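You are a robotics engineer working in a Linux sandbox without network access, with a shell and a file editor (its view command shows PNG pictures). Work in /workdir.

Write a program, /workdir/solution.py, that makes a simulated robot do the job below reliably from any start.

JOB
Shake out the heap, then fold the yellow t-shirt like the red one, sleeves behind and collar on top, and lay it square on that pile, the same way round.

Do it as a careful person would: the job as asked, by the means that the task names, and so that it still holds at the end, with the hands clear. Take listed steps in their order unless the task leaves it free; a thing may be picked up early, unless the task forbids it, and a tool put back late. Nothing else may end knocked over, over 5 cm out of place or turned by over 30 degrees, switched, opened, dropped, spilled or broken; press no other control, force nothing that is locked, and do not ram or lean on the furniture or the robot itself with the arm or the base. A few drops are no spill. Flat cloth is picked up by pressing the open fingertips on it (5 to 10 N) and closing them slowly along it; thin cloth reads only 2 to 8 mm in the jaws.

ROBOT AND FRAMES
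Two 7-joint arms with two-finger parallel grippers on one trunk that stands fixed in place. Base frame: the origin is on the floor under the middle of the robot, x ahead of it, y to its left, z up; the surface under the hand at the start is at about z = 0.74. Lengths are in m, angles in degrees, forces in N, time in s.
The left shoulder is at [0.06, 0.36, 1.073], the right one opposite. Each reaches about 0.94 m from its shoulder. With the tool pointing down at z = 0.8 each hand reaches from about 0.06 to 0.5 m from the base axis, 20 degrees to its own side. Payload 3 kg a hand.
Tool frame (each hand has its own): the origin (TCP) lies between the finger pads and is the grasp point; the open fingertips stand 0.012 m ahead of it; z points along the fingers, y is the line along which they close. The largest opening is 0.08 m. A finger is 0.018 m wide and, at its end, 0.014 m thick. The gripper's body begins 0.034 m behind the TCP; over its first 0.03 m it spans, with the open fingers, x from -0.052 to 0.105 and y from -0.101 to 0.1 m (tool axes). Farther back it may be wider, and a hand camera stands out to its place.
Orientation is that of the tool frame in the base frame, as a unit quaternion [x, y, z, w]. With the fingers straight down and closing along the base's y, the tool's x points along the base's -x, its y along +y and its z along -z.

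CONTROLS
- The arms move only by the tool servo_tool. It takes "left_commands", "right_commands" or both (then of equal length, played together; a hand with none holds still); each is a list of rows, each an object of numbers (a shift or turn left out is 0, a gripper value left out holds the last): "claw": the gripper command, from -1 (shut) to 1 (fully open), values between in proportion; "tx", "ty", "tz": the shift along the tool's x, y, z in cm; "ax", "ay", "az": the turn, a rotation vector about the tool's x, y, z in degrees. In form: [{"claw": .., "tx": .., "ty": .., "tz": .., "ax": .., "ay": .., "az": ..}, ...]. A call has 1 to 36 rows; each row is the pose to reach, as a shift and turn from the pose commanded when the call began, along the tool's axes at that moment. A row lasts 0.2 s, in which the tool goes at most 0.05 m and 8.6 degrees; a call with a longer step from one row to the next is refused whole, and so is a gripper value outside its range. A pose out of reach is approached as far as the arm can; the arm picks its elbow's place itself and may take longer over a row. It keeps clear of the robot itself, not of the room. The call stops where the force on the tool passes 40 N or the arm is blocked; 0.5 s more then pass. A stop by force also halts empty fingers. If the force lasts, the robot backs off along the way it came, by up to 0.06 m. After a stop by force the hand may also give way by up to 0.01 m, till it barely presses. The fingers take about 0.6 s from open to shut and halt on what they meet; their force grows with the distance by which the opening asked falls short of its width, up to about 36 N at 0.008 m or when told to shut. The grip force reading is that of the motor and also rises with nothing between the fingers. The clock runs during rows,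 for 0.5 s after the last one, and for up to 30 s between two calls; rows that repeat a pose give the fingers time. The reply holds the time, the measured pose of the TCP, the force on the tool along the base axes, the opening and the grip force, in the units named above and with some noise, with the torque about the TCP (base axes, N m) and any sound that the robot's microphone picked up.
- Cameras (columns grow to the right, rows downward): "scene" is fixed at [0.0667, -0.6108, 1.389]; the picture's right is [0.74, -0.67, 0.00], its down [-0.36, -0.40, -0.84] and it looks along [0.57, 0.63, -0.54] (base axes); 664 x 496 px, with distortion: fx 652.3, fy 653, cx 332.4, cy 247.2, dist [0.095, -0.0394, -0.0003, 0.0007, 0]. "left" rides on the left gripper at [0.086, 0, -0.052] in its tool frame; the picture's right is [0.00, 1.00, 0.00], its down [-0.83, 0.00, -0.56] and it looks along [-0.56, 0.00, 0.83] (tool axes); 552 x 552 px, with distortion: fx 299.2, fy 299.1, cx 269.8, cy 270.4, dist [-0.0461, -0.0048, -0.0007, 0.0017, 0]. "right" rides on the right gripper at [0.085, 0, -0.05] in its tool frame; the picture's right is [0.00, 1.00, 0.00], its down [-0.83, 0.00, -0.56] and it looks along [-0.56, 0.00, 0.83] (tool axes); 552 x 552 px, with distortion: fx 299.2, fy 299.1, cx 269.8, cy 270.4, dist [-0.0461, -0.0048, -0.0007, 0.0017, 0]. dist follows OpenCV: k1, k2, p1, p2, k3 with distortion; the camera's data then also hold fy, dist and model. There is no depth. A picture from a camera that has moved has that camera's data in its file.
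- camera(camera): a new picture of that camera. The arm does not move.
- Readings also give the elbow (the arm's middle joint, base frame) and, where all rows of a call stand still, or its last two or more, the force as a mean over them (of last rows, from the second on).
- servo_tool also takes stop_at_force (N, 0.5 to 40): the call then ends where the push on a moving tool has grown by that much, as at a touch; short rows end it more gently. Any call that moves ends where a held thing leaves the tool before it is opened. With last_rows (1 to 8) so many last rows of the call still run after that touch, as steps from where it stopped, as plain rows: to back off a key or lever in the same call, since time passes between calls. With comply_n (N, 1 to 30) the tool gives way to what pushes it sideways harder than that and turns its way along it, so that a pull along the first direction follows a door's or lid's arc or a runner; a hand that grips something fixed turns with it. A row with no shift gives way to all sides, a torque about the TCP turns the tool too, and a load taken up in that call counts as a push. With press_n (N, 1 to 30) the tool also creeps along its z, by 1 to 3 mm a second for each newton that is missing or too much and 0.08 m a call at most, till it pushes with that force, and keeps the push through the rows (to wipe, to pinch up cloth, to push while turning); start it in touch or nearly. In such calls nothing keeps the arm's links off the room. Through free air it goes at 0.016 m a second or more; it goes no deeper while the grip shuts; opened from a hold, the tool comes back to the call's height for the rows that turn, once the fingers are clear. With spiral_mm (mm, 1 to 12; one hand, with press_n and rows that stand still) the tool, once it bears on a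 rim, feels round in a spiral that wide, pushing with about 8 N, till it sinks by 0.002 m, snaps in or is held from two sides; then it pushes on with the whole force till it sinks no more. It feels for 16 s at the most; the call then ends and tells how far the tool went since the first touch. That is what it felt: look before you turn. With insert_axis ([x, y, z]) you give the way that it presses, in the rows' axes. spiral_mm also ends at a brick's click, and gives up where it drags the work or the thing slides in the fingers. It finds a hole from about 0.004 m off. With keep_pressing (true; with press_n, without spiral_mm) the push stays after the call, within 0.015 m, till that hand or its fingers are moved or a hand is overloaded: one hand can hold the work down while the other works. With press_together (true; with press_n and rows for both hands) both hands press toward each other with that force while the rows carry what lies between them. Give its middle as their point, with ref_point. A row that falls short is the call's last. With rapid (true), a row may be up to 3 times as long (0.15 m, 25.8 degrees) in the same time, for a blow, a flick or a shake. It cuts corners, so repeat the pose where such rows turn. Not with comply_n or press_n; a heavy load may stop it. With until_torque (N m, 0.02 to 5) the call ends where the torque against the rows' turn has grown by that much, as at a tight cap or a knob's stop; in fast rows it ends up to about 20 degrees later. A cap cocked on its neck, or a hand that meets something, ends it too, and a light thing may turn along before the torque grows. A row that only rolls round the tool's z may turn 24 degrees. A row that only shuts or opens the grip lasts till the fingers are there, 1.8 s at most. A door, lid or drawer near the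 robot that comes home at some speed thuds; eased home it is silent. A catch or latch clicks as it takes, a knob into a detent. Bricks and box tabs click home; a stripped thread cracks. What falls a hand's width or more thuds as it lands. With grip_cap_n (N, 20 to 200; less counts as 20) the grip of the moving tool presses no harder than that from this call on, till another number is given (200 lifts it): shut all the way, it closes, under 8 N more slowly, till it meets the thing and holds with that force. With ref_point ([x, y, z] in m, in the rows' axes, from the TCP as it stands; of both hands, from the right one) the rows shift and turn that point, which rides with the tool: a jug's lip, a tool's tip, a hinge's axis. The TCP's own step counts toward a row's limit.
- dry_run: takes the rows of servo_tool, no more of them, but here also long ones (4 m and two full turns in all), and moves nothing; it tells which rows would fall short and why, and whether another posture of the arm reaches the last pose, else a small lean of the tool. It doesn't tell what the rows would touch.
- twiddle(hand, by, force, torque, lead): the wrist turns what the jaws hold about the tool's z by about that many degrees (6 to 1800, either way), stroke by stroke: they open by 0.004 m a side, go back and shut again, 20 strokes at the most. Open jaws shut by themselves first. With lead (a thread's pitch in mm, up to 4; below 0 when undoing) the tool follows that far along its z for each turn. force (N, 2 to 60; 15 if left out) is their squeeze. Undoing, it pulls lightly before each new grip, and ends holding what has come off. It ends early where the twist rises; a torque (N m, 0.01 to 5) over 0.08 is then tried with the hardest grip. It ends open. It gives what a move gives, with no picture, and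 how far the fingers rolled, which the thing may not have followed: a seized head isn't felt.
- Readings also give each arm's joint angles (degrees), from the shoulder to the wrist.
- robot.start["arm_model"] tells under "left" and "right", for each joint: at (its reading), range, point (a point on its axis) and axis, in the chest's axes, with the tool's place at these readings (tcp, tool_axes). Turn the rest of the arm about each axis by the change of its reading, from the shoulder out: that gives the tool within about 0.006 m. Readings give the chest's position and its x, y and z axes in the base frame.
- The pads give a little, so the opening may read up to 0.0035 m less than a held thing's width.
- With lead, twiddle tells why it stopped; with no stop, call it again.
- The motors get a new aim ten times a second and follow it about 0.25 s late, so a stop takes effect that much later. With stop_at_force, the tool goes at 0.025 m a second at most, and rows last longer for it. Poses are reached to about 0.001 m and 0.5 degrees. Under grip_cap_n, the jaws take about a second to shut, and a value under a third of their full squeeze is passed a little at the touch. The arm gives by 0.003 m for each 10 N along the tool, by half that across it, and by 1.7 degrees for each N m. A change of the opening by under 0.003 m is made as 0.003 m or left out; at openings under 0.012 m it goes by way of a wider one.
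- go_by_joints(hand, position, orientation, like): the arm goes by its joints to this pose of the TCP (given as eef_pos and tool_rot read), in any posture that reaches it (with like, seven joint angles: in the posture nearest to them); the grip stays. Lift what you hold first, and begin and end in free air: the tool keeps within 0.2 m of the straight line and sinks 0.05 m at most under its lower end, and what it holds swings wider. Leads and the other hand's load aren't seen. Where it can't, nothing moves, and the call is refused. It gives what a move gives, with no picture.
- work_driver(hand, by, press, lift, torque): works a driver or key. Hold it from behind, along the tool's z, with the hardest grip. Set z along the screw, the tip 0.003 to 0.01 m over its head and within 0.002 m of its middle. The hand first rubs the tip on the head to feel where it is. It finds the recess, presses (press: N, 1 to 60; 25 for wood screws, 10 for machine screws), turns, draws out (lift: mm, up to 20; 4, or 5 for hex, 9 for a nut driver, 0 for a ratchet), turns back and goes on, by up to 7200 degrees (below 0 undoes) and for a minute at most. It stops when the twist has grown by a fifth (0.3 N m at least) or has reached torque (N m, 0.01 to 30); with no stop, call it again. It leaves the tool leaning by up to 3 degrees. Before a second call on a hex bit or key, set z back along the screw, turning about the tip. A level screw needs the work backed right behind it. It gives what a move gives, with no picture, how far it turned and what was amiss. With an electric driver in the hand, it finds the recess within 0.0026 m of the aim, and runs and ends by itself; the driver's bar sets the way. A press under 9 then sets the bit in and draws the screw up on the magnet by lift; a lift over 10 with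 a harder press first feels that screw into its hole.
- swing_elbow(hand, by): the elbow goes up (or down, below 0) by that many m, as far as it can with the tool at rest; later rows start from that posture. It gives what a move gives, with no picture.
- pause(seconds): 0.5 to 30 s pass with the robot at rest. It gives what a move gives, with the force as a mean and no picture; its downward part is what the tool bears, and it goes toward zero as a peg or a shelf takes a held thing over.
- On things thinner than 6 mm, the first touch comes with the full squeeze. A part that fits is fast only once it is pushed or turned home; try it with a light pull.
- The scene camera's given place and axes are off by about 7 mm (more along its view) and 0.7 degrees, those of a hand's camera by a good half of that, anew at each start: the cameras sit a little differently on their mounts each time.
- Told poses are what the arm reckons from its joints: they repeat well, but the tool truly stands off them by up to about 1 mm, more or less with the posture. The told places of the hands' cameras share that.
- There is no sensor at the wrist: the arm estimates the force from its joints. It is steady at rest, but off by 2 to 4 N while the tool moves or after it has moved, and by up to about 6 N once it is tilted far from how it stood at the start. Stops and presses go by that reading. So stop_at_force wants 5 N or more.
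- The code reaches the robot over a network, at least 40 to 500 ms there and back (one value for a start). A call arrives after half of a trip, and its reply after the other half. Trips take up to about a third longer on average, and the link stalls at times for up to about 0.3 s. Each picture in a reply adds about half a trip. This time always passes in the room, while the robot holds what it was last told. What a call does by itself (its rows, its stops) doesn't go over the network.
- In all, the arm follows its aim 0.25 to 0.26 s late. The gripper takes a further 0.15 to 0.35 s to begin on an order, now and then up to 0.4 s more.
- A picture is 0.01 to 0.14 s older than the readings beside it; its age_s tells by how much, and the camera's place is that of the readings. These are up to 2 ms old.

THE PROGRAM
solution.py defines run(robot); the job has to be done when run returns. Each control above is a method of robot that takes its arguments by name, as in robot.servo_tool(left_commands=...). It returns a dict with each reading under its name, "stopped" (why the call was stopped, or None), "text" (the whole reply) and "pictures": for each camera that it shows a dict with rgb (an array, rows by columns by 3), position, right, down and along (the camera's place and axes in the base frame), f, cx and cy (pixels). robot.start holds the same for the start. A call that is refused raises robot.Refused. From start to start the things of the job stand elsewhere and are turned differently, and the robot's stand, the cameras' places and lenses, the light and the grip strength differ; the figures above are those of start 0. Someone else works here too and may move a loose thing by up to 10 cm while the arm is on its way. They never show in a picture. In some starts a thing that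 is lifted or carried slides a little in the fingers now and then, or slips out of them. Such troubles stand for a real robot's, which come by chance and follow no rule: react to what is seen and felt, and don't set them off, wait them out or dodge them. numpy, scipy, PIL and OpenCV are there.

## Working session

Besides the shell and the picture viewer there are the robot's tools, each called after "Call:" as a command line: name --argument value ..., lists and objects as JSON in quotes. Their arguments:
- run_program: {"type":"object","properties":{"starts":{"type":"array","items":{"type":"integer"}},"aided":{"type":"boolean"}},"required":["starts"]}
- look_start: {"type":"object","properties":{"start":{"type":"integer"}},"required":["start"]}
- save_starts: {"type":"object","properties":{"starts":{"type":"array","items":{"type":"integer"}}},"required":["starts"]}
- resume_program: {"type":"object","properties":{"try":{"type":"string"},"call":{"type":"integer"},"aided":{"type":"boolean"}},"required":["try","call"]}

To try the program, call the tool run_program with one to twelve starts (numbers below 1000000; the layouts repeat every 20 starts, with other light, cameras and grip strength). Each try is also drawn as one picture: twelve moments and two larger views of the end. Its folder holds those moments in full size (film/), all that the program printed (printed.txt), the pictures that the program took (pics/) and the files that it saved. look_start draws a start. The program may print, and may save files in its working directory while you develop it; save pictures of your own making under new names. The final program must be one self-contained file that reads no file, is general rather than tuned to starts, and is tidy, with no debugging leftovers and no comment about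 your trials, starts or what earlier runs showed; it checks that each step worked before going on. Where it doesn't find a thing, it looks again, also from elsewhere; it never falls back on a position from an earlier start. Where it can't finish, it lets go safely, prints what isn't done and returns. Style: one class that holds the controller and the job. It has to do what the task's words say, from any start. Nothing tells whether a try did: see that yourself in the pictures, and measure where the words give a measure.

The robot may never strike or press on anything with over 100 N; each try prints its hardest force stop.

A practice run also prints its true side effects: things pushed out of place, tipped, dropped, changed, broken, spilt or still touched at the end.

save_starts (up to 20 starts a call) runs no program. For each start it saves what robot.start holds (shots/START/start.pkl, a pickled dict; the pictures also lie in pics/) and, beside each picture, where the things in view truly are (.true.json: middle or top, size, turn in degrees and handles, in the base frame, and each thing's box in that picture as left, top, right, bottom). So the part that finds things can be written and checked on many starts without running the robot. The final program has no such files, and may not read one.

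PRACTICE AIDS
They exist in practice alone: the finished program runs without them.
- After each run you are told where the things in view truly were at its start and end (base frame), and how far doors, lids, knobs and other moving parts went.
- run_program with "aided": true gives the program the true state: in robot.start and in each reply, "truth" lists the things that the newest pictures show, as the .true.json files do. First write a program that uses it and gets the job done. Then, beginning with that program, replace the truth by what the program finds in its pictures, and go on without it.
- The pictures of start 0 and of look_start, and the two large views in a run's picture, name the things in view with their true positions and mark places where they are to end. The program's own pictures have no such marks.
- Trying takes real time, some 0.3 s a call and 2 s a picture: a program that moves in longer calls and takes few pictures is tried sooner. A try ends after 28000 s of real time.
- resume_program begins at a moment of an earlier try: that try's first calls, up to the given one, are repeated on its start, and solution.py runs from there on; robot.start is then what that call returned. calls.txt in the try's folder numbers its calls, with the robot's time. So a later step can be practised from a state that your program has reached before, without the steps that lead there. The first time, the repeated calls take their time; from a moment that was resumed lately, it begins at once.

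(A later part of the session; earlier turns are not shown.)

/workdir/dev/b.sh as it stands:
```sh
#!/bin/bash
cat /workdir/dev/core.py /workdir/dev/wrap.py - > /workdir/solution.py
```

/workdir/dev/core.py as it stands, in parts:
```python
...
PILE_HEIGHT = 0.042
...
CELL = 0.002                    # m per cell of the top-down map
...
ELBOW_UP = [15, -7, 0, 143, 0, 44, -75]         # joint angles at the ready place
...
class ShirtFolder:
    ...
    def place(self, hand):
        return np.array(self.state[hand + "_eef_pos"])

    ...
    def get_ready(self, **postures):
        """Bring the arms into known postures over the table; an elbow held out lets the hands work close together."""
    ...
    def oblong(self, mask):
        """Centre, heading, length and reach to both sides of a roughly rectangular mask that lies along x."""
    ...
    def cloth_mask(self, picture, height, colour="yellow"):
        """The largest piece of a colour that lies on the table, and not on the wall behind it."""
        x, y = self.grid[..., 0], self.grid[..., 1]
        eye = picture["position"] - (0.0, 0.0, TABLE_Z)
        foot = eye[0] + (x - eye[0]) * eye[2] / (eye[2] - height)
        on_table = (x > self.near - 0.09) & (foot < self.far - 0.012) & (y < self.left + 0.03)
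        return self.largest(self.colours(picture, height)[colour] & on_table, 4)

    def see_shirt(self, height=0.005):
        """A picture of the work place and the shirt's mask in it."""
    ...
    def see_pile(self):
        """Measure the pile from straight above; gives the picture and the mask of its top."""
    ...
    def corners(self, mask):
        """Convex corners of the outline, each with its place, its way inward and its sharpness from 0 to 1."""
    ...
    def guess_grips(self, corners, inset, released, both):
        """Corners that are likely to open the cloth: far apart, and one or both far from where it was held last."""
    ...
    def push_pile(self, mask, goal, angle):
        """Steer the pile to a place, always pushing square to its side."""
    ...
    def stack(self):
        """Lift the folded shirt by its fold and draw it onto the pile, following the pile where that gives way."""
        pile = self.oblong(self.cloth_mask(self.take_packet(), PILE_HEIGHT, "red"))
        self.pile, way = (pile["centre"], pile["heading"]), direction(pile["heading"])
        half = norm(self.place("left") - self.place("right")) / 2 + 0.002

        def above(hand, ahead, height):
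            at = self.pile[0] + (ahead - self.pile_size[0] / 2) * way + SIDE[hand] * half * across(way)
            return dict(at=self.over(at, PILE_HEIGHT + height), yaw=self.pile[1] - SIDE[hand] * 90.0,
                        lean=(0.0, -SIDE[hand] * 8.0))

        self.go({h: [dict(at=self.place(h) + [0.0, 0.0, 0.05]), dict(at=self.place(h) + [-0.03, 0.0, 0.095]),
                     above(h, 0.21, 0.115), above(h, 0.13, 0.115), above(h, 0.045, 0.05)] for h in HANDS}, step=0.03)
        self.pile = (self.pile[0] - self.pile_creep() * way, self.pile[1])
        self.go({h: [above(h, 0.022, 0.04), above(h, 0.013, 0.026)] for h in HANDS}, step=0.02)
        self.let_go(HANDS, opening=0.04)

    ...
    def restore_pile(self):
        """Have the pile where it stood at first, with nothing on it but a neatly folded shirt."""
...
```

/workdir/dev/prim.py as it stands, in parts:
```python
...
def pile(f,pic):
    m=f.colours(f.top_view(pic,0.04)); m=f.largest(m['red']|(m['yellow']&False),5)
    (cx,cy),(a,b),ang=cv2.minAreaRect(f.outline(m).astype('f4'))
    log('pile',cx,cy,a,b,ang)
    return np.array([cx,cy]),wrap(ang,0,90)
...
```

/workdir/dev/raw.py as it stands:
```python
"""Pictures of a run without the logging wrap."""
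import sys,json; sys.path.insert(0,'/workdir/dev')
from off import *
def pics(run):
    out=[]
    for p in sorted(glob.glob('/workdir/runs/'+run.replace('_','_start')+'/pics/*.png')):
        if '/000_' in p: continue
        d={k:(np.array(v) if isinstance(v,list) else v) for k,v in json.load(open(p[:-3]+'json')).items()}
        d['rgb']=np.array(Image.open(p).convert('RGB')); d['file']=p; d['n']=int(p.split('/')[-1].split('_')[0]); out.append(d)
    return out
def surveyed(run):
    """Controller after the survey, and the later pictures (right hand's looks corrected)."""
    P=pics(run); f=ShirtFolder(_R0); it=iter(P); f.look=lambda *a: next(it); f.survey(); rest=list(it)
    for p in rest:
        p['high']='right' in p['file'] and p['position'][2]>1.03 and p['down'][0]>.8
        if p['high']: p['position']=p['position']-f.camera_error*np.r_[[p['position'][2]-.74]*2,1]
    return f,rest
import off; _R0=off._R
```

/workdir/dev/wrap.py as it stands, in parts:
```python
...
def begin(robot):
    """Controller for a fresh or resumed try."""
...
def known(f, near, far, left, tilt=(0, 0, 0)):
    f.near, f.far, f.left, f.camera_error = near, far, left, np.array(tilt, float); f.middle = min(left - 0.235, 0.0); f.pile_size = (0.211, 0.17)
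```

```bash
cd /workdir; sed -i 's/above(h, 0.21, 0.115), above(h, 0.13, 0.115)/above(h, 0.21, 0.105), above(h, 0.13, 0.105)/; s/self.place(h) + \[-0.03, 0.0, 0.095\]/self.place(h) + [-0.03, 0.0, 0.09]/' dev/core.py; grep -n "0.105" dev/core.py
cat > dev/t_survey.py <<'E'
def run(robot):
    px, f = begin(robot); f.restore_pile(); pic, mask = f.see_shirt(); c=f.corners(mask)
    red=[o for o in px.truth if 'red' in o['name']]
    print(np.round([f.near,f.far-f.near,f.left],3), f.camera_error.round(3), 'pile', f.pile[0].round(3), round(f.pile[1]), np.round(f.pile_size,3), 'area', round(mask.sum()*CELL**2,4), 'grips', bool(f.guess_grips(c,0.022,None,False)))
E
dev/b.sh < dev/t_survey.py
```

```text
808:                     above(h, 0.21, 0.105), above(h, 0.13, 0.105), above(h, 0.045, 0.05)] for h in HANDS}, step=0.03)
```

Call:
run_program --starts '[1000,1001,1002,1003,1004,1005,1006,1007,1008,1009,1010,1011]' --aided true

```text
start 1000: the program ran to its end; ended at 12 s after 10 calls; force stops 0; side effects: none; picture: runs/044_start1000/film.png
truly, at the start (base frame, m): yellow t-shirt middle [0.53, -0.13, 0.772], its own corners (two of the hem, then the upper outer ends) [[0.451, -0.135, 0.741], [0.523, -0.126, 0.741], [0.58, -0.229, 0.741], [0.475, -0.054, 0.741]], the middle of its top edge [0.614, -0.152, 0.745], 20% lying open; light switch rocker middle [0.883, 0.1, 1.193], turned to 7.0 degrees (shut -7.0, open 7.0); folded red t-shirt middle [0.483, -0.464, 0.771], turned -95.0 degrees; folded blue t-shirt middle [0.493, -0.466, 0.75], turned -98.0 degrees; green washing tub middle [0.77, -0.53, 0.782], turned -93.0 degrees
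truly, at the end (base frame, m): yellow t-shirt middle [0.53, -0.13, 0.772], its own corners (two of the hem, then the upper outer ends) [[0.451, -0.135, 0.741], [0.523, -0.126, 0.741], [0.58, -0.229, 0.741], [0.475, -0.054, 0.741]], the middle of its top edge [0.614, -0.152, 0.745], 20% lying open; light switch rocker middle [0.883, 0.1, 1.193], turned to 7.0 degrees (shut -7.0, open 7.0)
truly, parts that move: light switch rocker turns from -7 (shut) to 7 (open) degrees: 7 at the start, 7 to 7 on the way, 7 at the end
[0.313 0.579 0.268] [ 0.007 -0.001 -0.005] pile [ 0.483 -0.463] -4 [0.212 0.171] area 0.0297 grips True

start 1001: the program ran to its end; ended at 14 s after 10 calls; force stops 0; side effects: none; picture: runs/044_start1001/film.png
truly, at the start (base frame, m): yellow t-shirt middle [0.53, -0.08, 0.772], its own corners (two of the hem, then the upper outer ends) [[0.451, -0.085, 0.741], [0.523, -0.076, 0.741], [0.579, -0.179, 0.741], [0.475, -0.004, 0.741]], the middle of its top edge [0.614, -0.102, 0.745], 20% lying open; folded red t-shirt middle [0.473, -0.523, 0.771], turned -76.0 degrees; folded blue t-shirt middle [0.483, -0.511, 0.75], turned -79.0 degrees; green washing tub middle [0.761, -0.486, 0.782], turned -90.0 degrees
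truly, at the end (base frame, m): yellow t-shirt middle [0.53, -0.08, 0.772], its own corners (two of the hem, then the upper outer ends) [[0.451, -0.085, 0.741], [0.523, -0.076, 0.741], [0.579, -0.179, 0.741], [0.475, -0.004, 0.741]], the middle of its top edge [0.614, -0.102, 0.745], 20% lying open; light switch rocker middle [0.883, 0.15, 1.193], turned to 7.0 degrees (shut -7.0, open 7.0)
truly, parts that move: light switch rocker turns from -7 (shut) to 7 (open) degrees: 7 at the start, 7 to 7 on the way, 7 at the end
[0.314 0.578 0.316] [-0.005 -0.002  0.005] pile [ 0.472 -0.521] 15 [0.211 0.171] area 0.0301 grips True

start 1002: the program ran to its end; ended at 13 s after 10 calls; force stops 0; side effects: none; picture: runs/044_start1002/film.png
truly, at the start (base frame, m): yellow t-shirt middle [0.48, -0.081, 0.772], its own corners (two of the hem, then the upper outer ends) [[0.401, -0.085, 0.741], [0.473, -0.076, 0.741], [0.529, -0.179, 0.741], [0.425, -0.004, 0.741]], the middle of its top edge [0.564, -0.102, 0.745], 20% lying open; light switch rocker middle [0.833, 0.15, 1.193], turned to 7.0 degrees (shut -7.0, open 7.0); folded red t-shirt middle [0.439, -0.422, 0.771], turned -76.0 degrees; folded blue t-shirt middle [0.449, -0.409, 0.75], turned -78.0 degrees; green washing tub middle [0.728, -0.49, 0.782], turned -89.0 degrees
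truly, at the end (base frame, m): yellow t-shirt middle [0.48, -0.081, 0.772], its own corners (two of the hem, then the upper outer ends) [[0.401, -0.085, 0.741], [0.473, -0.076, 0.741], [0.529, -0.179, 0.741], [0.425, -0.004, 0.741]], the middle of its top edge [0.564, -0.102, 0.745], 20% lying open; light switch rocker middle [0.833, 0.15, 1.193], turned to 7.0 degrees (shut -7.0, open 7.0)
truly, parts that move: light switch rocker turns from -7 (shut) to 7 (open) degrees: 7 at the start, 7 to 7 on the way, 7 at the end
[0.261 0.578 0.315] [ 0.004 -0.003  0.003] pile [ 0.435 -0.421] 15 [0.208 0.168] area 0.0291 grips True

start 1003: the program ran to its end; ended at 20 s after 12 calls; force stops 0; side effects: none; picture: runs/044_start1003/film.png
truly, at the start (base frame, m): yellow t-shirt middle [0.48, -0.131, 0.772], its own corners (two of the hem, then the upper outer ends) [[0.401, -0.135, 0.741], [0.473, -0.126, 0.741], [0.53, -0.229, 0.741], [0.425, -0.054, 0.741]], the middle of its top edge [0.564, -0.152, 0.745], 20% lying open; folded red t-shirt middle [0.417, -0.557, 0.771], turned -100.0 degrees; folded blue t-shirt middle [0.426, -0.559, 0.75], turned -103.0 degrees; light switch rocker middle [0.833, 0.1, 1.193], turned to 7.0 degrees (shut -7.0, open 7.0); green washing tub middle [0.727, -0.562, 0.782], turned -89.0 degrees
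truly, at the end (base frame, m): yellow t-shirt middle [0.48, -0.131, 0.772], its own corners (two of the hem, then the upper outer ends) [[0.401, -0.135, 0.741], [0.473, -0.126, 0.741], [0.53, -0.229, 0.741], [0.425, -0.054, 0.741]], the middle of its top edge [0.564, -0.152, 0.745], 20% lying open; light switch rocker middle [0.833, 0.1, 1.193], turned to 7.0 degrees (shut -7.0, open 7.0)
truly, parts that move: light switch rocker turns from -7 (shut) to 7 (open) degrees: 7 at the start, 7 to 7 on the way, 7 at the end
[0.263 0.575 0.261] [0.002 0.002 0.   ] pile [ 0.413 -0.555] -9 [0.211 0.172] area 0.03 grips True

start 1004: the program ran to its end; ended at 13 s after 10 calls; force stops 0; side effects: none; picture: runs/044_start1004/film.png
truly, at the start (base frame, m): yellow t-shirt middle [0.53, -0.18, 0.772], its own corners (two of the hem, then the upper outer ends) [[0.451, -0.185, 0.741], [0.523, -0.176, 0.741], [0.58, -0.279, 0.741], [0.475, -0.104, 0.741]], the middle of its top edge [0.614, -0.202, 0.745], 20% lying open; folded red t-shirt middle [0.475, -0.555, 0.771], turned -87.0 degrees; folded blue t-shirt middle [0.486, -0.55, 0.75], turned -90.0 degrees
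truly, at the end (base frame, m): yellow t-shirt middle [0.53, -0.18, 0.772], its own corners (two of the hem, then the upper outer ends) [[0.451, -0.185, 0.741], [0.523, -0.176, 0.741], [0.58, -0.279, 0.741], [0.475, -0.104, 0.741]], the middle of its top edge [0.614, -0.202, 0.745], 20% lying open
[0.314 0.575 0.214] [0.003 0.003 0.006] pile [ 0.473 -0.552] 4 [0.209 0.171] area 0.0303 grips True

start 1005: the program ran to its end; ended at 20 s after 12 calls; force stops 0; side effects: none; picture: runs/044_start1005/film.png
truly, at the start (base frame, m): yellow t-shirt middle [0.474, -0.149, 0.772], its own corners (two of the hem, then the upper outer ends) [[0.553, -0.144, 0.741], [0.481, -0.154, 0.741], [0.425, -0.051, 0.741], [0.529, -0.226, 0.741]], the middle of its top edge [0.39, -0.127, 0.745], 20% lying open; folded red t-shirt middle [0.433, -0.584, 0.771], turned -68.0 degrees; folded blue t-shirt middle [0.441, -0.576, 0.75], turned -70.0 degrees; green washing tub middle [0.72, -0.59, 0.782], turned -91.0 degrees
truly, at the end (base frame, m): yellow t-shirt middle [0.474, -0.149, 0.772], its own corners (two of the hem, then the upper outer ends) [[0.553, -0.144, 0.741], [0.481, -0.154, 0.741], [0.425, -0.051, 0.741], [0.529, -0.226, 0.741]], the middle of its top edge [0.39, -0.127, 0.745], 20% lying open
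[0.263 0.579 0.265] [-0.008 -0.005 -0.007] pile [ 0.431 -0.585] 24 [0.208 0.168] area 0.0284 grips True

start 1006: the program ran to its end; ended at 17 s after 10 calls; force stops 0; side effects: none; picture: runs/044_start1006/film.png
truly, at the start (base frame, m): yellow t-shirt middle [0.48, -0.131, 0.772], its own corners (two of the hem, then the upper outer ends) [[0.401, -0.136, 0.741], [0.473, -0.126, 0.741], [0.529, -0.229, 0.741], [0.425, -0.054, 0.741]], the middle of its top edge [0.564, -0.153, 0.745], 20% lying open; folded red t-shirt middle [0.422, -0.449, 0.771], turned -87.0 degrees; folded blue t-shirt middle [0.433, -0.444, 0.75], turned -90.0 degrees; green washing tub middle [0.722, -0.532, 0.782], turned -86.0 degrees
truly, at the end (base frame, m): yellow t-shirt middle [0.48, -0.131, 0.772], its own corners (two of the hem, then the upper outer ends) [[0.401, -0.136, 0.741], [0.473, -0.126, 0.741], [0.529, -0.229, 0.741], [0.425, -0.054, 0.741]], the middle of its top edge [0.564, -0.153, 0.745], 20% lying open; light switch rocker middle [0.834, 0.1, 1.193], turned to 7.0 degrees (shut -7.0, open 7.0)
truly, parts that move: light switch rocker turns from -7 (shut) to 7 (open) degrees: 7 at the start, 7 to 7 on the way, 7 at the end
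[0.264 0.578 0.266] [ 0.002 -0.001 -0.002] pile [ 0.421 -0.447] 4 [0.209 0.169] area 0.0299 grips True

start 1007: the program ran to its end; ended at 14 s after 10 calls; force stops 0; side effects: none; picture: runs/044_start1007/film.png
truly, at the start (base frame, m): yellow t-shirt middle [0.524, -0.249, 0.772], its own corners (two of the hem, then the upper outer ends) [[0.603, -0.244, 0.741], [0.531, -0.254, 0.741], [0.475, -0.151, 0.741], [0.579, -0.326, 0.741]], the middle of its top edge [0.44, -0.227, 0.745], 20% lying open; folded red t-shirt middle [0.472, -0.563, 0.771], turned -98.0 degrees; folded blue t-shirt middle [0.482, -0.567, 0.75], turned -100.0 degrees
truly, at the end (base frame, m): yellow t-shirt middle [0.524, -0.249, 0.772], its own corners (two of the hem, then the upper outer ends) [[0.603, -0.244, 0.741], [0.531, -0.254, 0.741], [0.475, -0.151, 0.741], [0.579, -0.326, 0.741]], the middle of its top edge [0.44, -0.227, 0.745], 20% lying open
[0.312 0.58  0.167] [ 0.01   0.002 -0.008] pile [ 0.47 -0.56] -6 [0.211 0.171] area 0.029 grips True

start 1008: the program ran to its end; ended at 17 s after 12 calls; force stops 0; side effects: none; picture: runs/044_start1008/film.png
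truly, at the start (base frame, m): yellow t-shirt middle [0.474, -0.199, 0.772], its own corners (two of the hem, then the upper outer ends) [[0.553, -0.194, 0.741], [0.481, -0.204, 0.741], [0.425, -0.101, 0.741], [0.529, -0.276, 0.741]], the middle of its top edge [0.39, -0.177, 0.745], 20% lying open; folded red t-shirt middle [0.414, -0.605, 0.771], turned -79.0 degrees; folded blue t-shirt middle [0.425, -0.593, 0.75], turned -82.0 degrees; green washing tub middle [0.722, -0.561, 0.782], turned -89.0 degrees
truly, at the end (base frame, m): yellow t-shirt middle [0.474, -0.199, 0.772], its own corners (two of the hem, then the upper outer ends) [[0.553, -0.194, 0.741], [0.481, -0.204, 0.741], [0.425, -0.101, 0.741], [0.529, -0.276, 0.741]], the middle of its top edge [0.39, -0.177, 0.745], 20% lying open
[0.262 0.576 0.216] [ 0.005  0.004 -0.009] pile [ 0.413 -0.603] 12 [0.211 0.172] area 0.0295 grips True

start 1009: the program ran to its end; ended at 19 s after 12 calls; force stops 0; side effects: none; picture: runs/044_start1009/film.png
truly, at the start (base frame, m): yellow t-shirt middle [0.48, -0.131, 0.772], its own corners (two of the hem, then the upper outer ends) [[0.401, -0.136, 0.741], [0.473, -0.126, 0.741], [0.529, -0.229, 0.741], [0.425, -0.054, 0.741]], the middle of its top edge [0.564, -0.153, 0.745], 20% lying open; folded red t-shirt middle [0.424, -0.566, 0.771], turned -82.0 degrees; folded blue t-shirt middle [0.435, -0.556, 0.75], turned -85.0 degrees; green washing tub middle [0.716, -0.538, 0.782], turned -92.0 degrees
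truly, at the end (base frame, m): yellow t-shirt middle [0.48, -0.131, 0.772], its own corners (two of the hem, then the upper outer ends) [[0.401, -0.136, 0.741], [0.473, -0.126, 0.741], [0.529, -0.229, 0.741], [0.425, -0.054, 0.741]], the middle of its top edge [0.564, -0.153, 0.745], 20% lying open
[0.261 0.58  0.267] [ 0.003  0.006 -0.009] pile [ 0.423 -0.565] 9 [0.209 0.17 ] area 0.0294 grips True

start 1010: the program ran to its end; ended at 13 s after 10 calls; force stops 0; side effects: none; picture: runs/044_start1010/film.png
truly, at the start (base frame, m): yellow t-shirt middle [0.474, -0.099, 0.772], its own corners (two of the hem, then the upper outer ends) [[0.553, -0.094, 0.741], [0.481, -0.104, 0.741], [0.425, -0.001, 0.741], [0.529, -0.176, 0.741]], the middle of its top edge [0.39, -0.077, 0.745], 20% lying open; folded red t-shirt middle [0.432, -0.51, 0.771], turned -79.0 degrees; folded blue t-shirt middle [0.443, -0.498, 0.75], turned -81.0 degrees; green washing tub middle [0.712, -0.481, 0.782], turned -89.0 degrees
truly, at the end (base frame, m): yellow t-shirt middle [0.474, -0.099, 0.772], its own corners (two of the hem, then the upper outer ends) [[0.553, -0.094, 0.741], [0.481, -0.104, 0.741], [0.425, -0.001, 0.741], [0.529, -0.176, 0.741]], the middle of its top edge [0.39, -0.077, 0.745], 20% lying open
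[0.263 0.577 0.315] [-0.003  0.006  0.003] pile [ 0.431 -0.508] 13 [0.211 0.17 ] area 0.0292 grips True

start 1011: the program ran to its end; ended at 18 s after 12 calls; force stops 0; side effects: none; picture: runs/044_start1011/film.png
truly, at the start (base frame, m): yellow t-shirt middle [0.474, -0.149, 0.772], its own corners (two of the hem, then the upper outer ends) [[0.553, -0.144, 0.741], [0.481, -0.154, 0.741], [0.425, -0.051, 0.741], [0.529, -0.226, 0.741]], the middle of its top edge [0.39, -0.127, 0.745], 20% lying open; folded red t-shirt middle [0.428, -0.581, 0.771], turned -76.0 degrees; folded blue t-shirt middle [0.438, -0.568, 0.75], turned -79.0 degrees
truly, at the end (base frame, m): yellow t-shirt middle [0.474, -0.149, 0.772], its own corners (two of the hem, then the upper outer ends) [[0.553, -0.144, 0.741], [0.481, -0.154, 0.741], [0.425, -0.051, 0.741], [0.529, -0.226, 0.741]], the middle of its top edge [0.39, -0.127, 0.745], 20% lying open
[0.263 0.575 0.265] [ 0.016 -0.011 -0.003] pile [ 0.427 -0.582] 15 [0.212 0.173] area 0.0305 grips True
```

Call:
run_program --starts '[1012,1013,1014,1015,1016,1017,1018,1019,1037,1057]' --aided true

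```text
start 1012: the program ran to its end; ended at 14 s after 10 calls; force stops 0; side effects: none; picture: runs/045_start1012/film.png
truly, at the start (base frame, m): yellow t-shirt middle [0.474, -0.149, 0.772], its own corners (two of the hem, then the upper outer ends) [[0.553, -0.144, 0.741], [0.481, -0.154, 0.741], [0.425, -0.051, 0.741], [0.529, -0.226, 0.741]], the middle of its top edge [0.39, -0.127, 0.745], 20% lying open; folded red t-shirt middle [0.448, -0.468, 0.771], turned -93.0 degrees; folded blue t-shirt middle [0.458, -0.468, 0.75], turned -96.0 degrees
truly, at the end (base frame, m): yellow t-shirt middle [0.474, -0.149, 0.772], its own corners (two of the hem, then the upper outer ends) [[0.553, -0.144, 0.741], [0.481, -0.154, 0.741], [0.425, -0.051, 0.741], [0.529, -0.226, 0.741]], the middle of its top edge [0.39, -0.127, 0.745], 20% lying open
[0.262 0.58  0.268] [ 0.006  0.002 -0.001] pile [ 0.446 -0.465] -2 [0.21 0.17] area 0.029 grips True

start 1013: the program ran to its end; ended at 17 s after 10 calls; force stops 0; side effects: none; picture: runs/045_start1013/film.png
truly, at the start (base frame, m): yellow t-shirt middle [0.53, -0.08, 0.772], its own corners (two of the hem, then the upper outer ends) [[0.451, -0.085, 0.741], [0.523, -0.076, 0.741], [0.579, -0.179, 0.741], [0.475, -0.004, 0.741]], the middle of its top edge [0.614, -0.102, 0.745], 20% lying open; folded red t-shirt middle [0.464, -0.474, 0.771], turned -96.0 degrees; folded blue t-shirt middle [0.474, -0.477, 0.75], turned -99.0 degrees; green washing tub middle [0.773, -0.484, 0.782], turned -91.0 degrees
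truly, at the end (base frame, m): yellow t-shirt middle [0.53, -0.08, 0.772], its own corners (two of the hem, then the upper outer ends) [[0.451, -0.085, 0.741], [0.523, -0.076, 0.741], [0.579, -0.179, 0.741], [0.475, -0.004, 0.741]], the middle of its top edge [0.614, -0.102, 0.745], 20% lying open
[0.312 0.576 0.315] [ 0.003 -0.005 -0.006] pile [ 0.461 -0.474] -5 [0.207 0.171] area 0.03 grips True

start 1014: the program ran to its end; ended at 14 s after 12 calls; force stops 0; side effects: none; picture: runs/045_start1014/film.png
truly, at the start (base frame, m): yellow t-shirt middle [0.48, -0.131, 0.772], its own corners (two of the hem, then the upper outer ends) [[0.401, -0.136, 0.741], [0.473, -0.126, 0.741], [0.529, -0.229, 0.741], [0.425, -0.054, 0.741]], the middle of its top edge [0.564, -0.153, 0.745], 20% lying open; folded red t-shirt middle [0.412, -0.573, 0.771], turned -99.0 degrees; folded blue t-shirt middle [0.422, -0.576, 0.75], turned -101.0 degrees; green washing tub middle [0.719, -0.531, 0.782], turned -89.0 degrees
truly, at the end (base frame, m): yellow t-shirt middle [0.48, -0.131, 0.772], its own corners (two of the hem, then the upper outer ends) [[0.401, -0.136, 0.741], [0.473, -0.126, 0.741], [0.529, -0.229, 0.741], [0.425, -0.054, 0.741]], the middle of its top edge [0.564, -0.153, 0.745], 20% lying open
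[0.264 0.574 0.264] [ 0.003  0.    -0.007] pile [ 0.409 -0.573] -8 [0.209 0.17 ] area 0.0296 grips True

start 1015: the program ran to its end; ended at 17 s after 12 calls; force stops 0; side effects: none; picture: runs/045_start1015/film.png
truly, at the start (base frame, m): yellow t-shirt middle [0.474, -0.199, 0.772], its own corners (two of the hem, then the upper outer ends) [[0.553, -0.194, 0.741], [0.481, -0.204, 0.741], [0.425, -0.101, 0.741], [0.529, -0.276, 0.741]], the middle of its top edge [0.39, -0.177, 0.745], 20% lying open; folded red t-shirt middle [0.451, -0.628, 0.771], turned -89.0 degrees; folded blue t-shirt middle [0.461, -0.624, 0.75], turned -91.0 degrees; green washing tub middle [0.727, -0.6, 0.782], turned -87.0 degrees
truly, at the end (base frame, m): yellow t-shirt middle [0.474, -0.199, 0.772], its own corners (two of the hem, then the upper outer ends) [[0.553, -0.194, 0.741], [0.481, -0.204, 0.741], [0.425, -0.101, 0.741], [0.529, -0.276, 0.741]], the middle of its top edge [0.39, -0.177, 0.745], 20% lying open
[0.265 0.573 0.214] [ 0.008 -0.001  0.001] pile [ 0.45  -0.627] 2 [0.209 0.17 ] area 0.0299 grips True

start 1016: the program ran to its end; ended at 14 s after 10 calls; force stops 0; side effects: none; picture: runs/045_start1016/film.png
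truly, at the start (base frame, m): yellow t-shirt middle [0.524, -0.149, 0.772], its own corners (two of the hem, then the upper outer ends) [[0.603, -0.144, 0.741], [0.531, -0.154, 0.741], [0.475, -0.051, 0.741], [0.579, -0.226, 0.741]], the middle of its top edge [0.44, -0.127, 0.745], 20% lying open; folded red t-shirt middle [0.453, -0.527, 0.771], turned -89.0 degrees; folded blue t-shirt middle [0.463, -0.523, 0.75], turned -91.0 degrees
truly, at the end (base frame, m): yellow t-shirt middle [0.524, -0.149, 0.772], its own corners (two of the hem, then the upper outer ends) [[0.603, -0.144, 0.741], [0.531, -0.154, 0.741], [0.475, -0.051, 0.741], [0.579, -0.226, 0.741]], the middle of its top edge [0.44, -0.127, 0.745], 20% lying open; light switch rocker middle [0.883, 0.1, 1.193], turned to 7.0 degrees (shut -7.0, open 7.0)
truly, parts that move: light switch rocker turns from -7 (shut) to 7 (open) degrees: 7 at the start, 7 to 7 on the way, 7 at the end
[0.313 0.579 0.265] [-0.001 -0.003 -0.009] pile [ 0.451 -0.525] 2 [0.21  0.172] area 0.0293 grips True

start 1017: the program ran to its end; ended at 13 s after 10 calls; force stops 0; side effects: none; picture: runs/045_start1017/film.png
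truly, at the start (base frame, m): yellow t-shirt middle [0.58, -0.131, 0.772], its own corners (two of the hem, then the upper outer ends) [[0.501, -0.136, 0.741], [0.573, -0.126, 0.741], [0.629, -0.229, 0.741], [0.525, -0.054, 0.741]], the middle of its top edge [0.664, -0.153, 0.745], 20% lying open; folded red t-shirt middle [0.517, -0.471, 0.771], turned -91.0 degrees; folded blue t-shirt middle [0.527, -0.469, 0.75], turned -93.0 degrees; green washing tub middle [0.823, -0.567, 0.782], turned -93.0 degrees
truly, at the end (base frame, m): yellow t-shirt middle [0.58, -0.131, 0.772], its own corners (two of the hem, then the upper outer ends) [[0.501, -0.136, 0.741], [0.573, -0.126, 0.741], [0.629, -0.229, 0.741], [0.525, -0.054, 0.741]], the middle of its top edge [0.664, -0.153, 0.745], 20% lying open; light switch rocker middle [0.934, 0.1, 1.193], turned to 7.0 degrees (shut -7.0, open 7.0)
truly, parts that move: light switch rocker turns from -7 (shut) to 7 (open) degrees: 7 at the start, 7 to 7 on the way, 7 at the end
[0.363 0.576 0.267] [ 0.012  0.005 -0.011] pile [ 0.516 -0.468] 1 [0.213 0.172] area 0.0305 grips True

start 1018: the program ran to its end; ended at 18 s after 12 calls; force stops 0; side effects: none; picture: runs/045_start1018/film.png
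truly, at the start (base frame, m): yellow t-shirt middle [0.474, -0.149, 0.772], its own corners (two of the hem, then the upper outer ends) [[0.553, -0.144, 0.741], [0.481, -0.154, 0.741], [0.425, -0.051, 0.741], [0.529, -0.226, 0.741]], the middle of its top edge [0.39, -0.127, 0.745], 20% lying open; folded red t-shirt middle [0.422, -0.563, 0.771], turned -87.0 degrees; folded blue t-shirt middle [0.433, -0.557, 0.75], turned -90.0 degrees
truly, at the end (base frame, m): yellow t-shirt middle [0.474, -0.149, 0.772], its own corners (two of the hem, then the upper outer ends) [[0.553, -0.144, 0.741], [0.481, -0.154, 0.741], [0.425, -0.051, 0.741], [0.529, -0.226, 0.741]], the middle of its top edge [0.39, -0.127, 0.745], 20% lying open; light switch rocker middle [0.833, 0.1, 1.193], turned to 7.0 degrees (shut -7.0, open 7.0)
truly, parts that move: light switch rocker turns from -7 (shut) to 7 (open) degrees: 7 at the start, 7 to 7 on the way, 7 at the end
[0.262 0.58  0.265] [-0.008  0.002 -0.004] pile [ 0.418 -0.562] 4 [0.209 0.171] area 0.0293 grips True

start 1019: the program ran to its end; ended at 17 s after 12 calls; force stops 0; side effects: none; picture: runs/045_start1019/film.png
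truly, at the start (base frame, m): yellow t-shirt middle [0.524, -0.199, 0.772], its own corners (two of the hem, then the upper outer ends) [[0.603, -0.194, 0.741], [0.531, -0.204, 0.741], [0.475, -0.101, 0.741], [0.579, -0.276, 0.741]], the middle of its top edge [0.44, -0.177, 0.745], 20% lying open; folded red t-shirt middle [0.482, -0.622, 0.771], turned -74.0 degrees; folded blue t-shirt middle [0.491, -0.61, 0.75], turned -77.0 degrees
truly, at the end (base frame, m): yellow t-shirt middle [0.524, -0.199, 0.772], its own corners (two of the hem, then the upper outer ends) [[0.603, -0.194, 0.741], [0.531, -0.204, 0.741], [0.475, -0.101, 0.741], [0.579, -0.276, 0.741]], the middle of its top edge [0.44, -0.177, 0.745], 20% lying open
[0.314 0.575 0.213] [ 0.    -0.005  0.001] pile [ 0.477 -0.624] 16 [0.21  0.171] area 0.0296 grips True

start 1037: the program ran to its end; ended at 14 s after 10 calls; force stops 0; side effects: none; picture: runs/045_start1037/film.png
truly, at the start (base frame, m): yellow t-shirt middle [0.58, -0.13, 0.772], its own corners (two of the hem, then the upper outer ends) [[0.501, -0.135, 0.741], [0.573, -0.126, 0.741], [0.63, -0.229, 0.741], [0.525, -0.054, 0.741]], the middle of its top edge [0.664, -0.152, 0.745], 20% lying open; folded red t-shirt middle [0.517, -0.471, 0.771], turned -91.0 degrees; folded blue t-shirt middle [0.527, -0.469, 0.75], turned -93.0 degrees
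truly, at the end (base frame, m): yellow t-shirt middle [0.58, -0.13, 0.772], its own corners (two of the hem, then the upper outer ends) [[0.501, -0.135, 0.741], [0.573, -0.126, 0.741], [0.63, -0.229, 0.741], [0.525, -0.054, 0.741]], the middle of its top edge [0.664, -0.152, 0.745], 20% lying open
[0.36  0.582 0.269] [ 0.01   0.006 -0.016] pile [ 0.514 -0.47 ] 0 [0.209 0.17 ] area 0.0301 grips True

start 1057: the program ran to its end; ended at 12 s after 10 calls; force stops 0; side effects: none; picture: runs/045_start1057/film.png
truly, at the start (base frame, m): yellow t-shirt middle [0.58, -0.131, 0.772], its own corners (two of the hem, then the upper outer ends) [[0.501, -0.136, 0.741], [0.573, -0.126, 0.741], [0.629, -0.229, 0.741], [0.525, -0.054, 0.741]], the middle of its top edge [0.664, -0.153, 0.745], 20% lying open; folded red t-shirt middle [0.517, -0.471, 0.771], turned -91.0 degrees; folded blue t-shirt middle [0.527, -0.469, 0.75], turned -93.0 degrees
truly, at the end (base frame, m): yellow t-shirt middle [0.58, -0.131, 0.772], its own corners (two of the hem, then the upper outer ends) [[0.501, -0.136, 0.741], [0.573, -0.126, 0.741], [0.629, -0.229, 0.741], [0.525, -0.054, 0.741]], the middle of its top edge [0.664, -0.153, 0.745], 20% lying open
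[0.364 0.573 0.261] [-0.009  0.002  0.008] pile [ 0.515 -0.471] 0 [0.207 0.168] area 0.0288 grips True
```

```bash
cd /workdir
python - <<'E'
import sys; sys.path.insert(0,'/workdir/dev')
from raw import *
f,P=surveyed('042_115'); print(f.near,f.far,f.left,f.camera_error)
for p in P:
    if p['high'] and p['position'][2]<1.25:
        for c,h in (('red',PILE_HEIGHT),('yellow',.064)):
            try: s=f.oblong(f.cloth_mask(p,h,c)); print(p['n'],c,s['centre'].round(4),round(s['heading'],2),round(s['length'],3)); break
            except RuntimeError: pass
E
```

```text
0.26188289071149856 0.8428337307742406 0.2170785508526961 [-0.00350618  0.01072148 -0.0058563 ]
9 red [ 0.4478 -0.6218] 2.56 0.209
12 red [ 0.4475 -0.6243] 2.54 0.21
54 yellow [ 0.4554 -0.0136] 4.96 0.379
89 yellow [ 0.4595 -0.0063] 2.26 0.374
146 red [ 0.4479 -0.6241] 2.29 0.209
155 red [ 0.3708 -0.0052] 3.09 0.208
172 yellow [ 0.3793 -0.0047] 2.99 0.221
177 yellow [ 0.3772 -0.0049] 2.88 0.222
186 yellow [ 0.4401 -0.5352] 2.71 0.224
194 yellow [ 0.447  -0.6169] -0.02 0.222
196 yellow [ 0.447  -0.6169] -0.02 0.222
```

```bash
cd /workdir; cat > dev/t_push2.py <<'E'
LIMIT=5000
def run(robot):
    px, f = begin(robot); known(f, 0.26188289,0.84283373,0.21707855,[-0.00350618,0.01072148,-0.0058563]); f.pile_size=(0.209,0.168)
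    f.stacked=True; f.pile=(np.array([0.3793,-0.0047]), 3.0); f.home=(np.array([0.4479,-0.6241]),2.29)
    pp, mv = f.push_pose, f.move
    f.has_moved=lambda *a: False
    for lift, step in VARIANTS:
        f.push_pose=lambda c,a,s,g,h: pp(c,a,s,g,h+(lift if h<.01 else 0))
        stops=[]
        def move(ways, **k):
            if k.get('step')==0.0105:
                k['step']=step; ok=mv(ways,**k); stops.append(None if ok else f.place('right').round(3).tolist()); return ok
            return mv(ways,**k)
        f.move=move; miss=[]
        for goal,angle in (f.home,((0.378,-0.005),3.0)):
            f.get_ready(right=ELBOW_UP); pic,mask=f.see_pile(); f.push_pile(mask,np.array(goal),angle); f.see_pile()
            miss.append(((f.pile[0]-goal).round(3).tolist(), round(f.pile[1]-angle)))
        print(lift,step,stops,miss)
E
(echo "VARIANTS=[(0,0.0105),(0,0.0105),(-0.001,0.0105),(-0.001,0.0105)]"; cat dev/t_push2.py) | dev/b.sh
```

```text
(no output)
```

Call:
resume_program --try "042_start115" --call 140 --aided true

```text
start 115: the program ran to its end; ended at 544 s after 83 calls; force stops 0; side effects: tee pile was pushed out of place; picture: runs/046_start115/film.png
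truly, at the start (base frame, m): yellow t-shirt middle [0.474, -0.199, 0.772], its own corners (two of the hem, then the upper outer ends) [[0.553, -0.194, 0.741], [0.481, -0.204, 0.741], [0.425, -0.101, 0.741], [0.529, -0.276, 0.741]], the middle of its top edge [0.39, -0.177, 0.745], 20% lying open; folded red t-shirt middle [0.451, -0.628, 0.771], turned -89.0 degrees; folded blue t-shirt middle [0.461, -0.624, 0.75], turned -91.0 degrees
truly, at the end (base frame, m): yellow t-shirt middle [0.373, -0.01, 0.794], its own corners (two of the hem, then the upper outer ends) [[0.449, 0.012, 0.794], [0.447, -0.057, 0.795], [0.384, -0.035, 0.787], [0.425, -0.003, 0.793]], the middle of its top edge [0.487, 0.002, 0.783], 28% lying open; folded red t-shirt middle [0.379, -0.011, 0.771], turned -86.0 degrees; folded blue t-shirt middle [0.385, -0.005, 0.75], turned -86.0 degrees
0 0.0105 [None, None] [([0.003, 0.006], -2), ([-0.004, -0.0], 3)]
0 0.0105 [None, None] [([0.005, 0.007], -2), ([-0.003, 0.001], 3)]
-0.001 0.0105 [None, None] [([0.002, 0.008], -2), ([-0.005, 0.001], 2)]
-0.001 0.0105 [None, None] [([0.005, 0.007], -2), ([0.004, -0.0], 2)]
```

```bash
cd /workdir; grep STOP runs/046_start115/log.txt | cut -c1-300
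```

```text
(no output)
```

```bash
cd /workdir; cp dev/core.py solution.py; cp dev/core.py dev/core7.py; awk 'length>120{print FNR": "length}' solution.py
```

```text
(no output)
```

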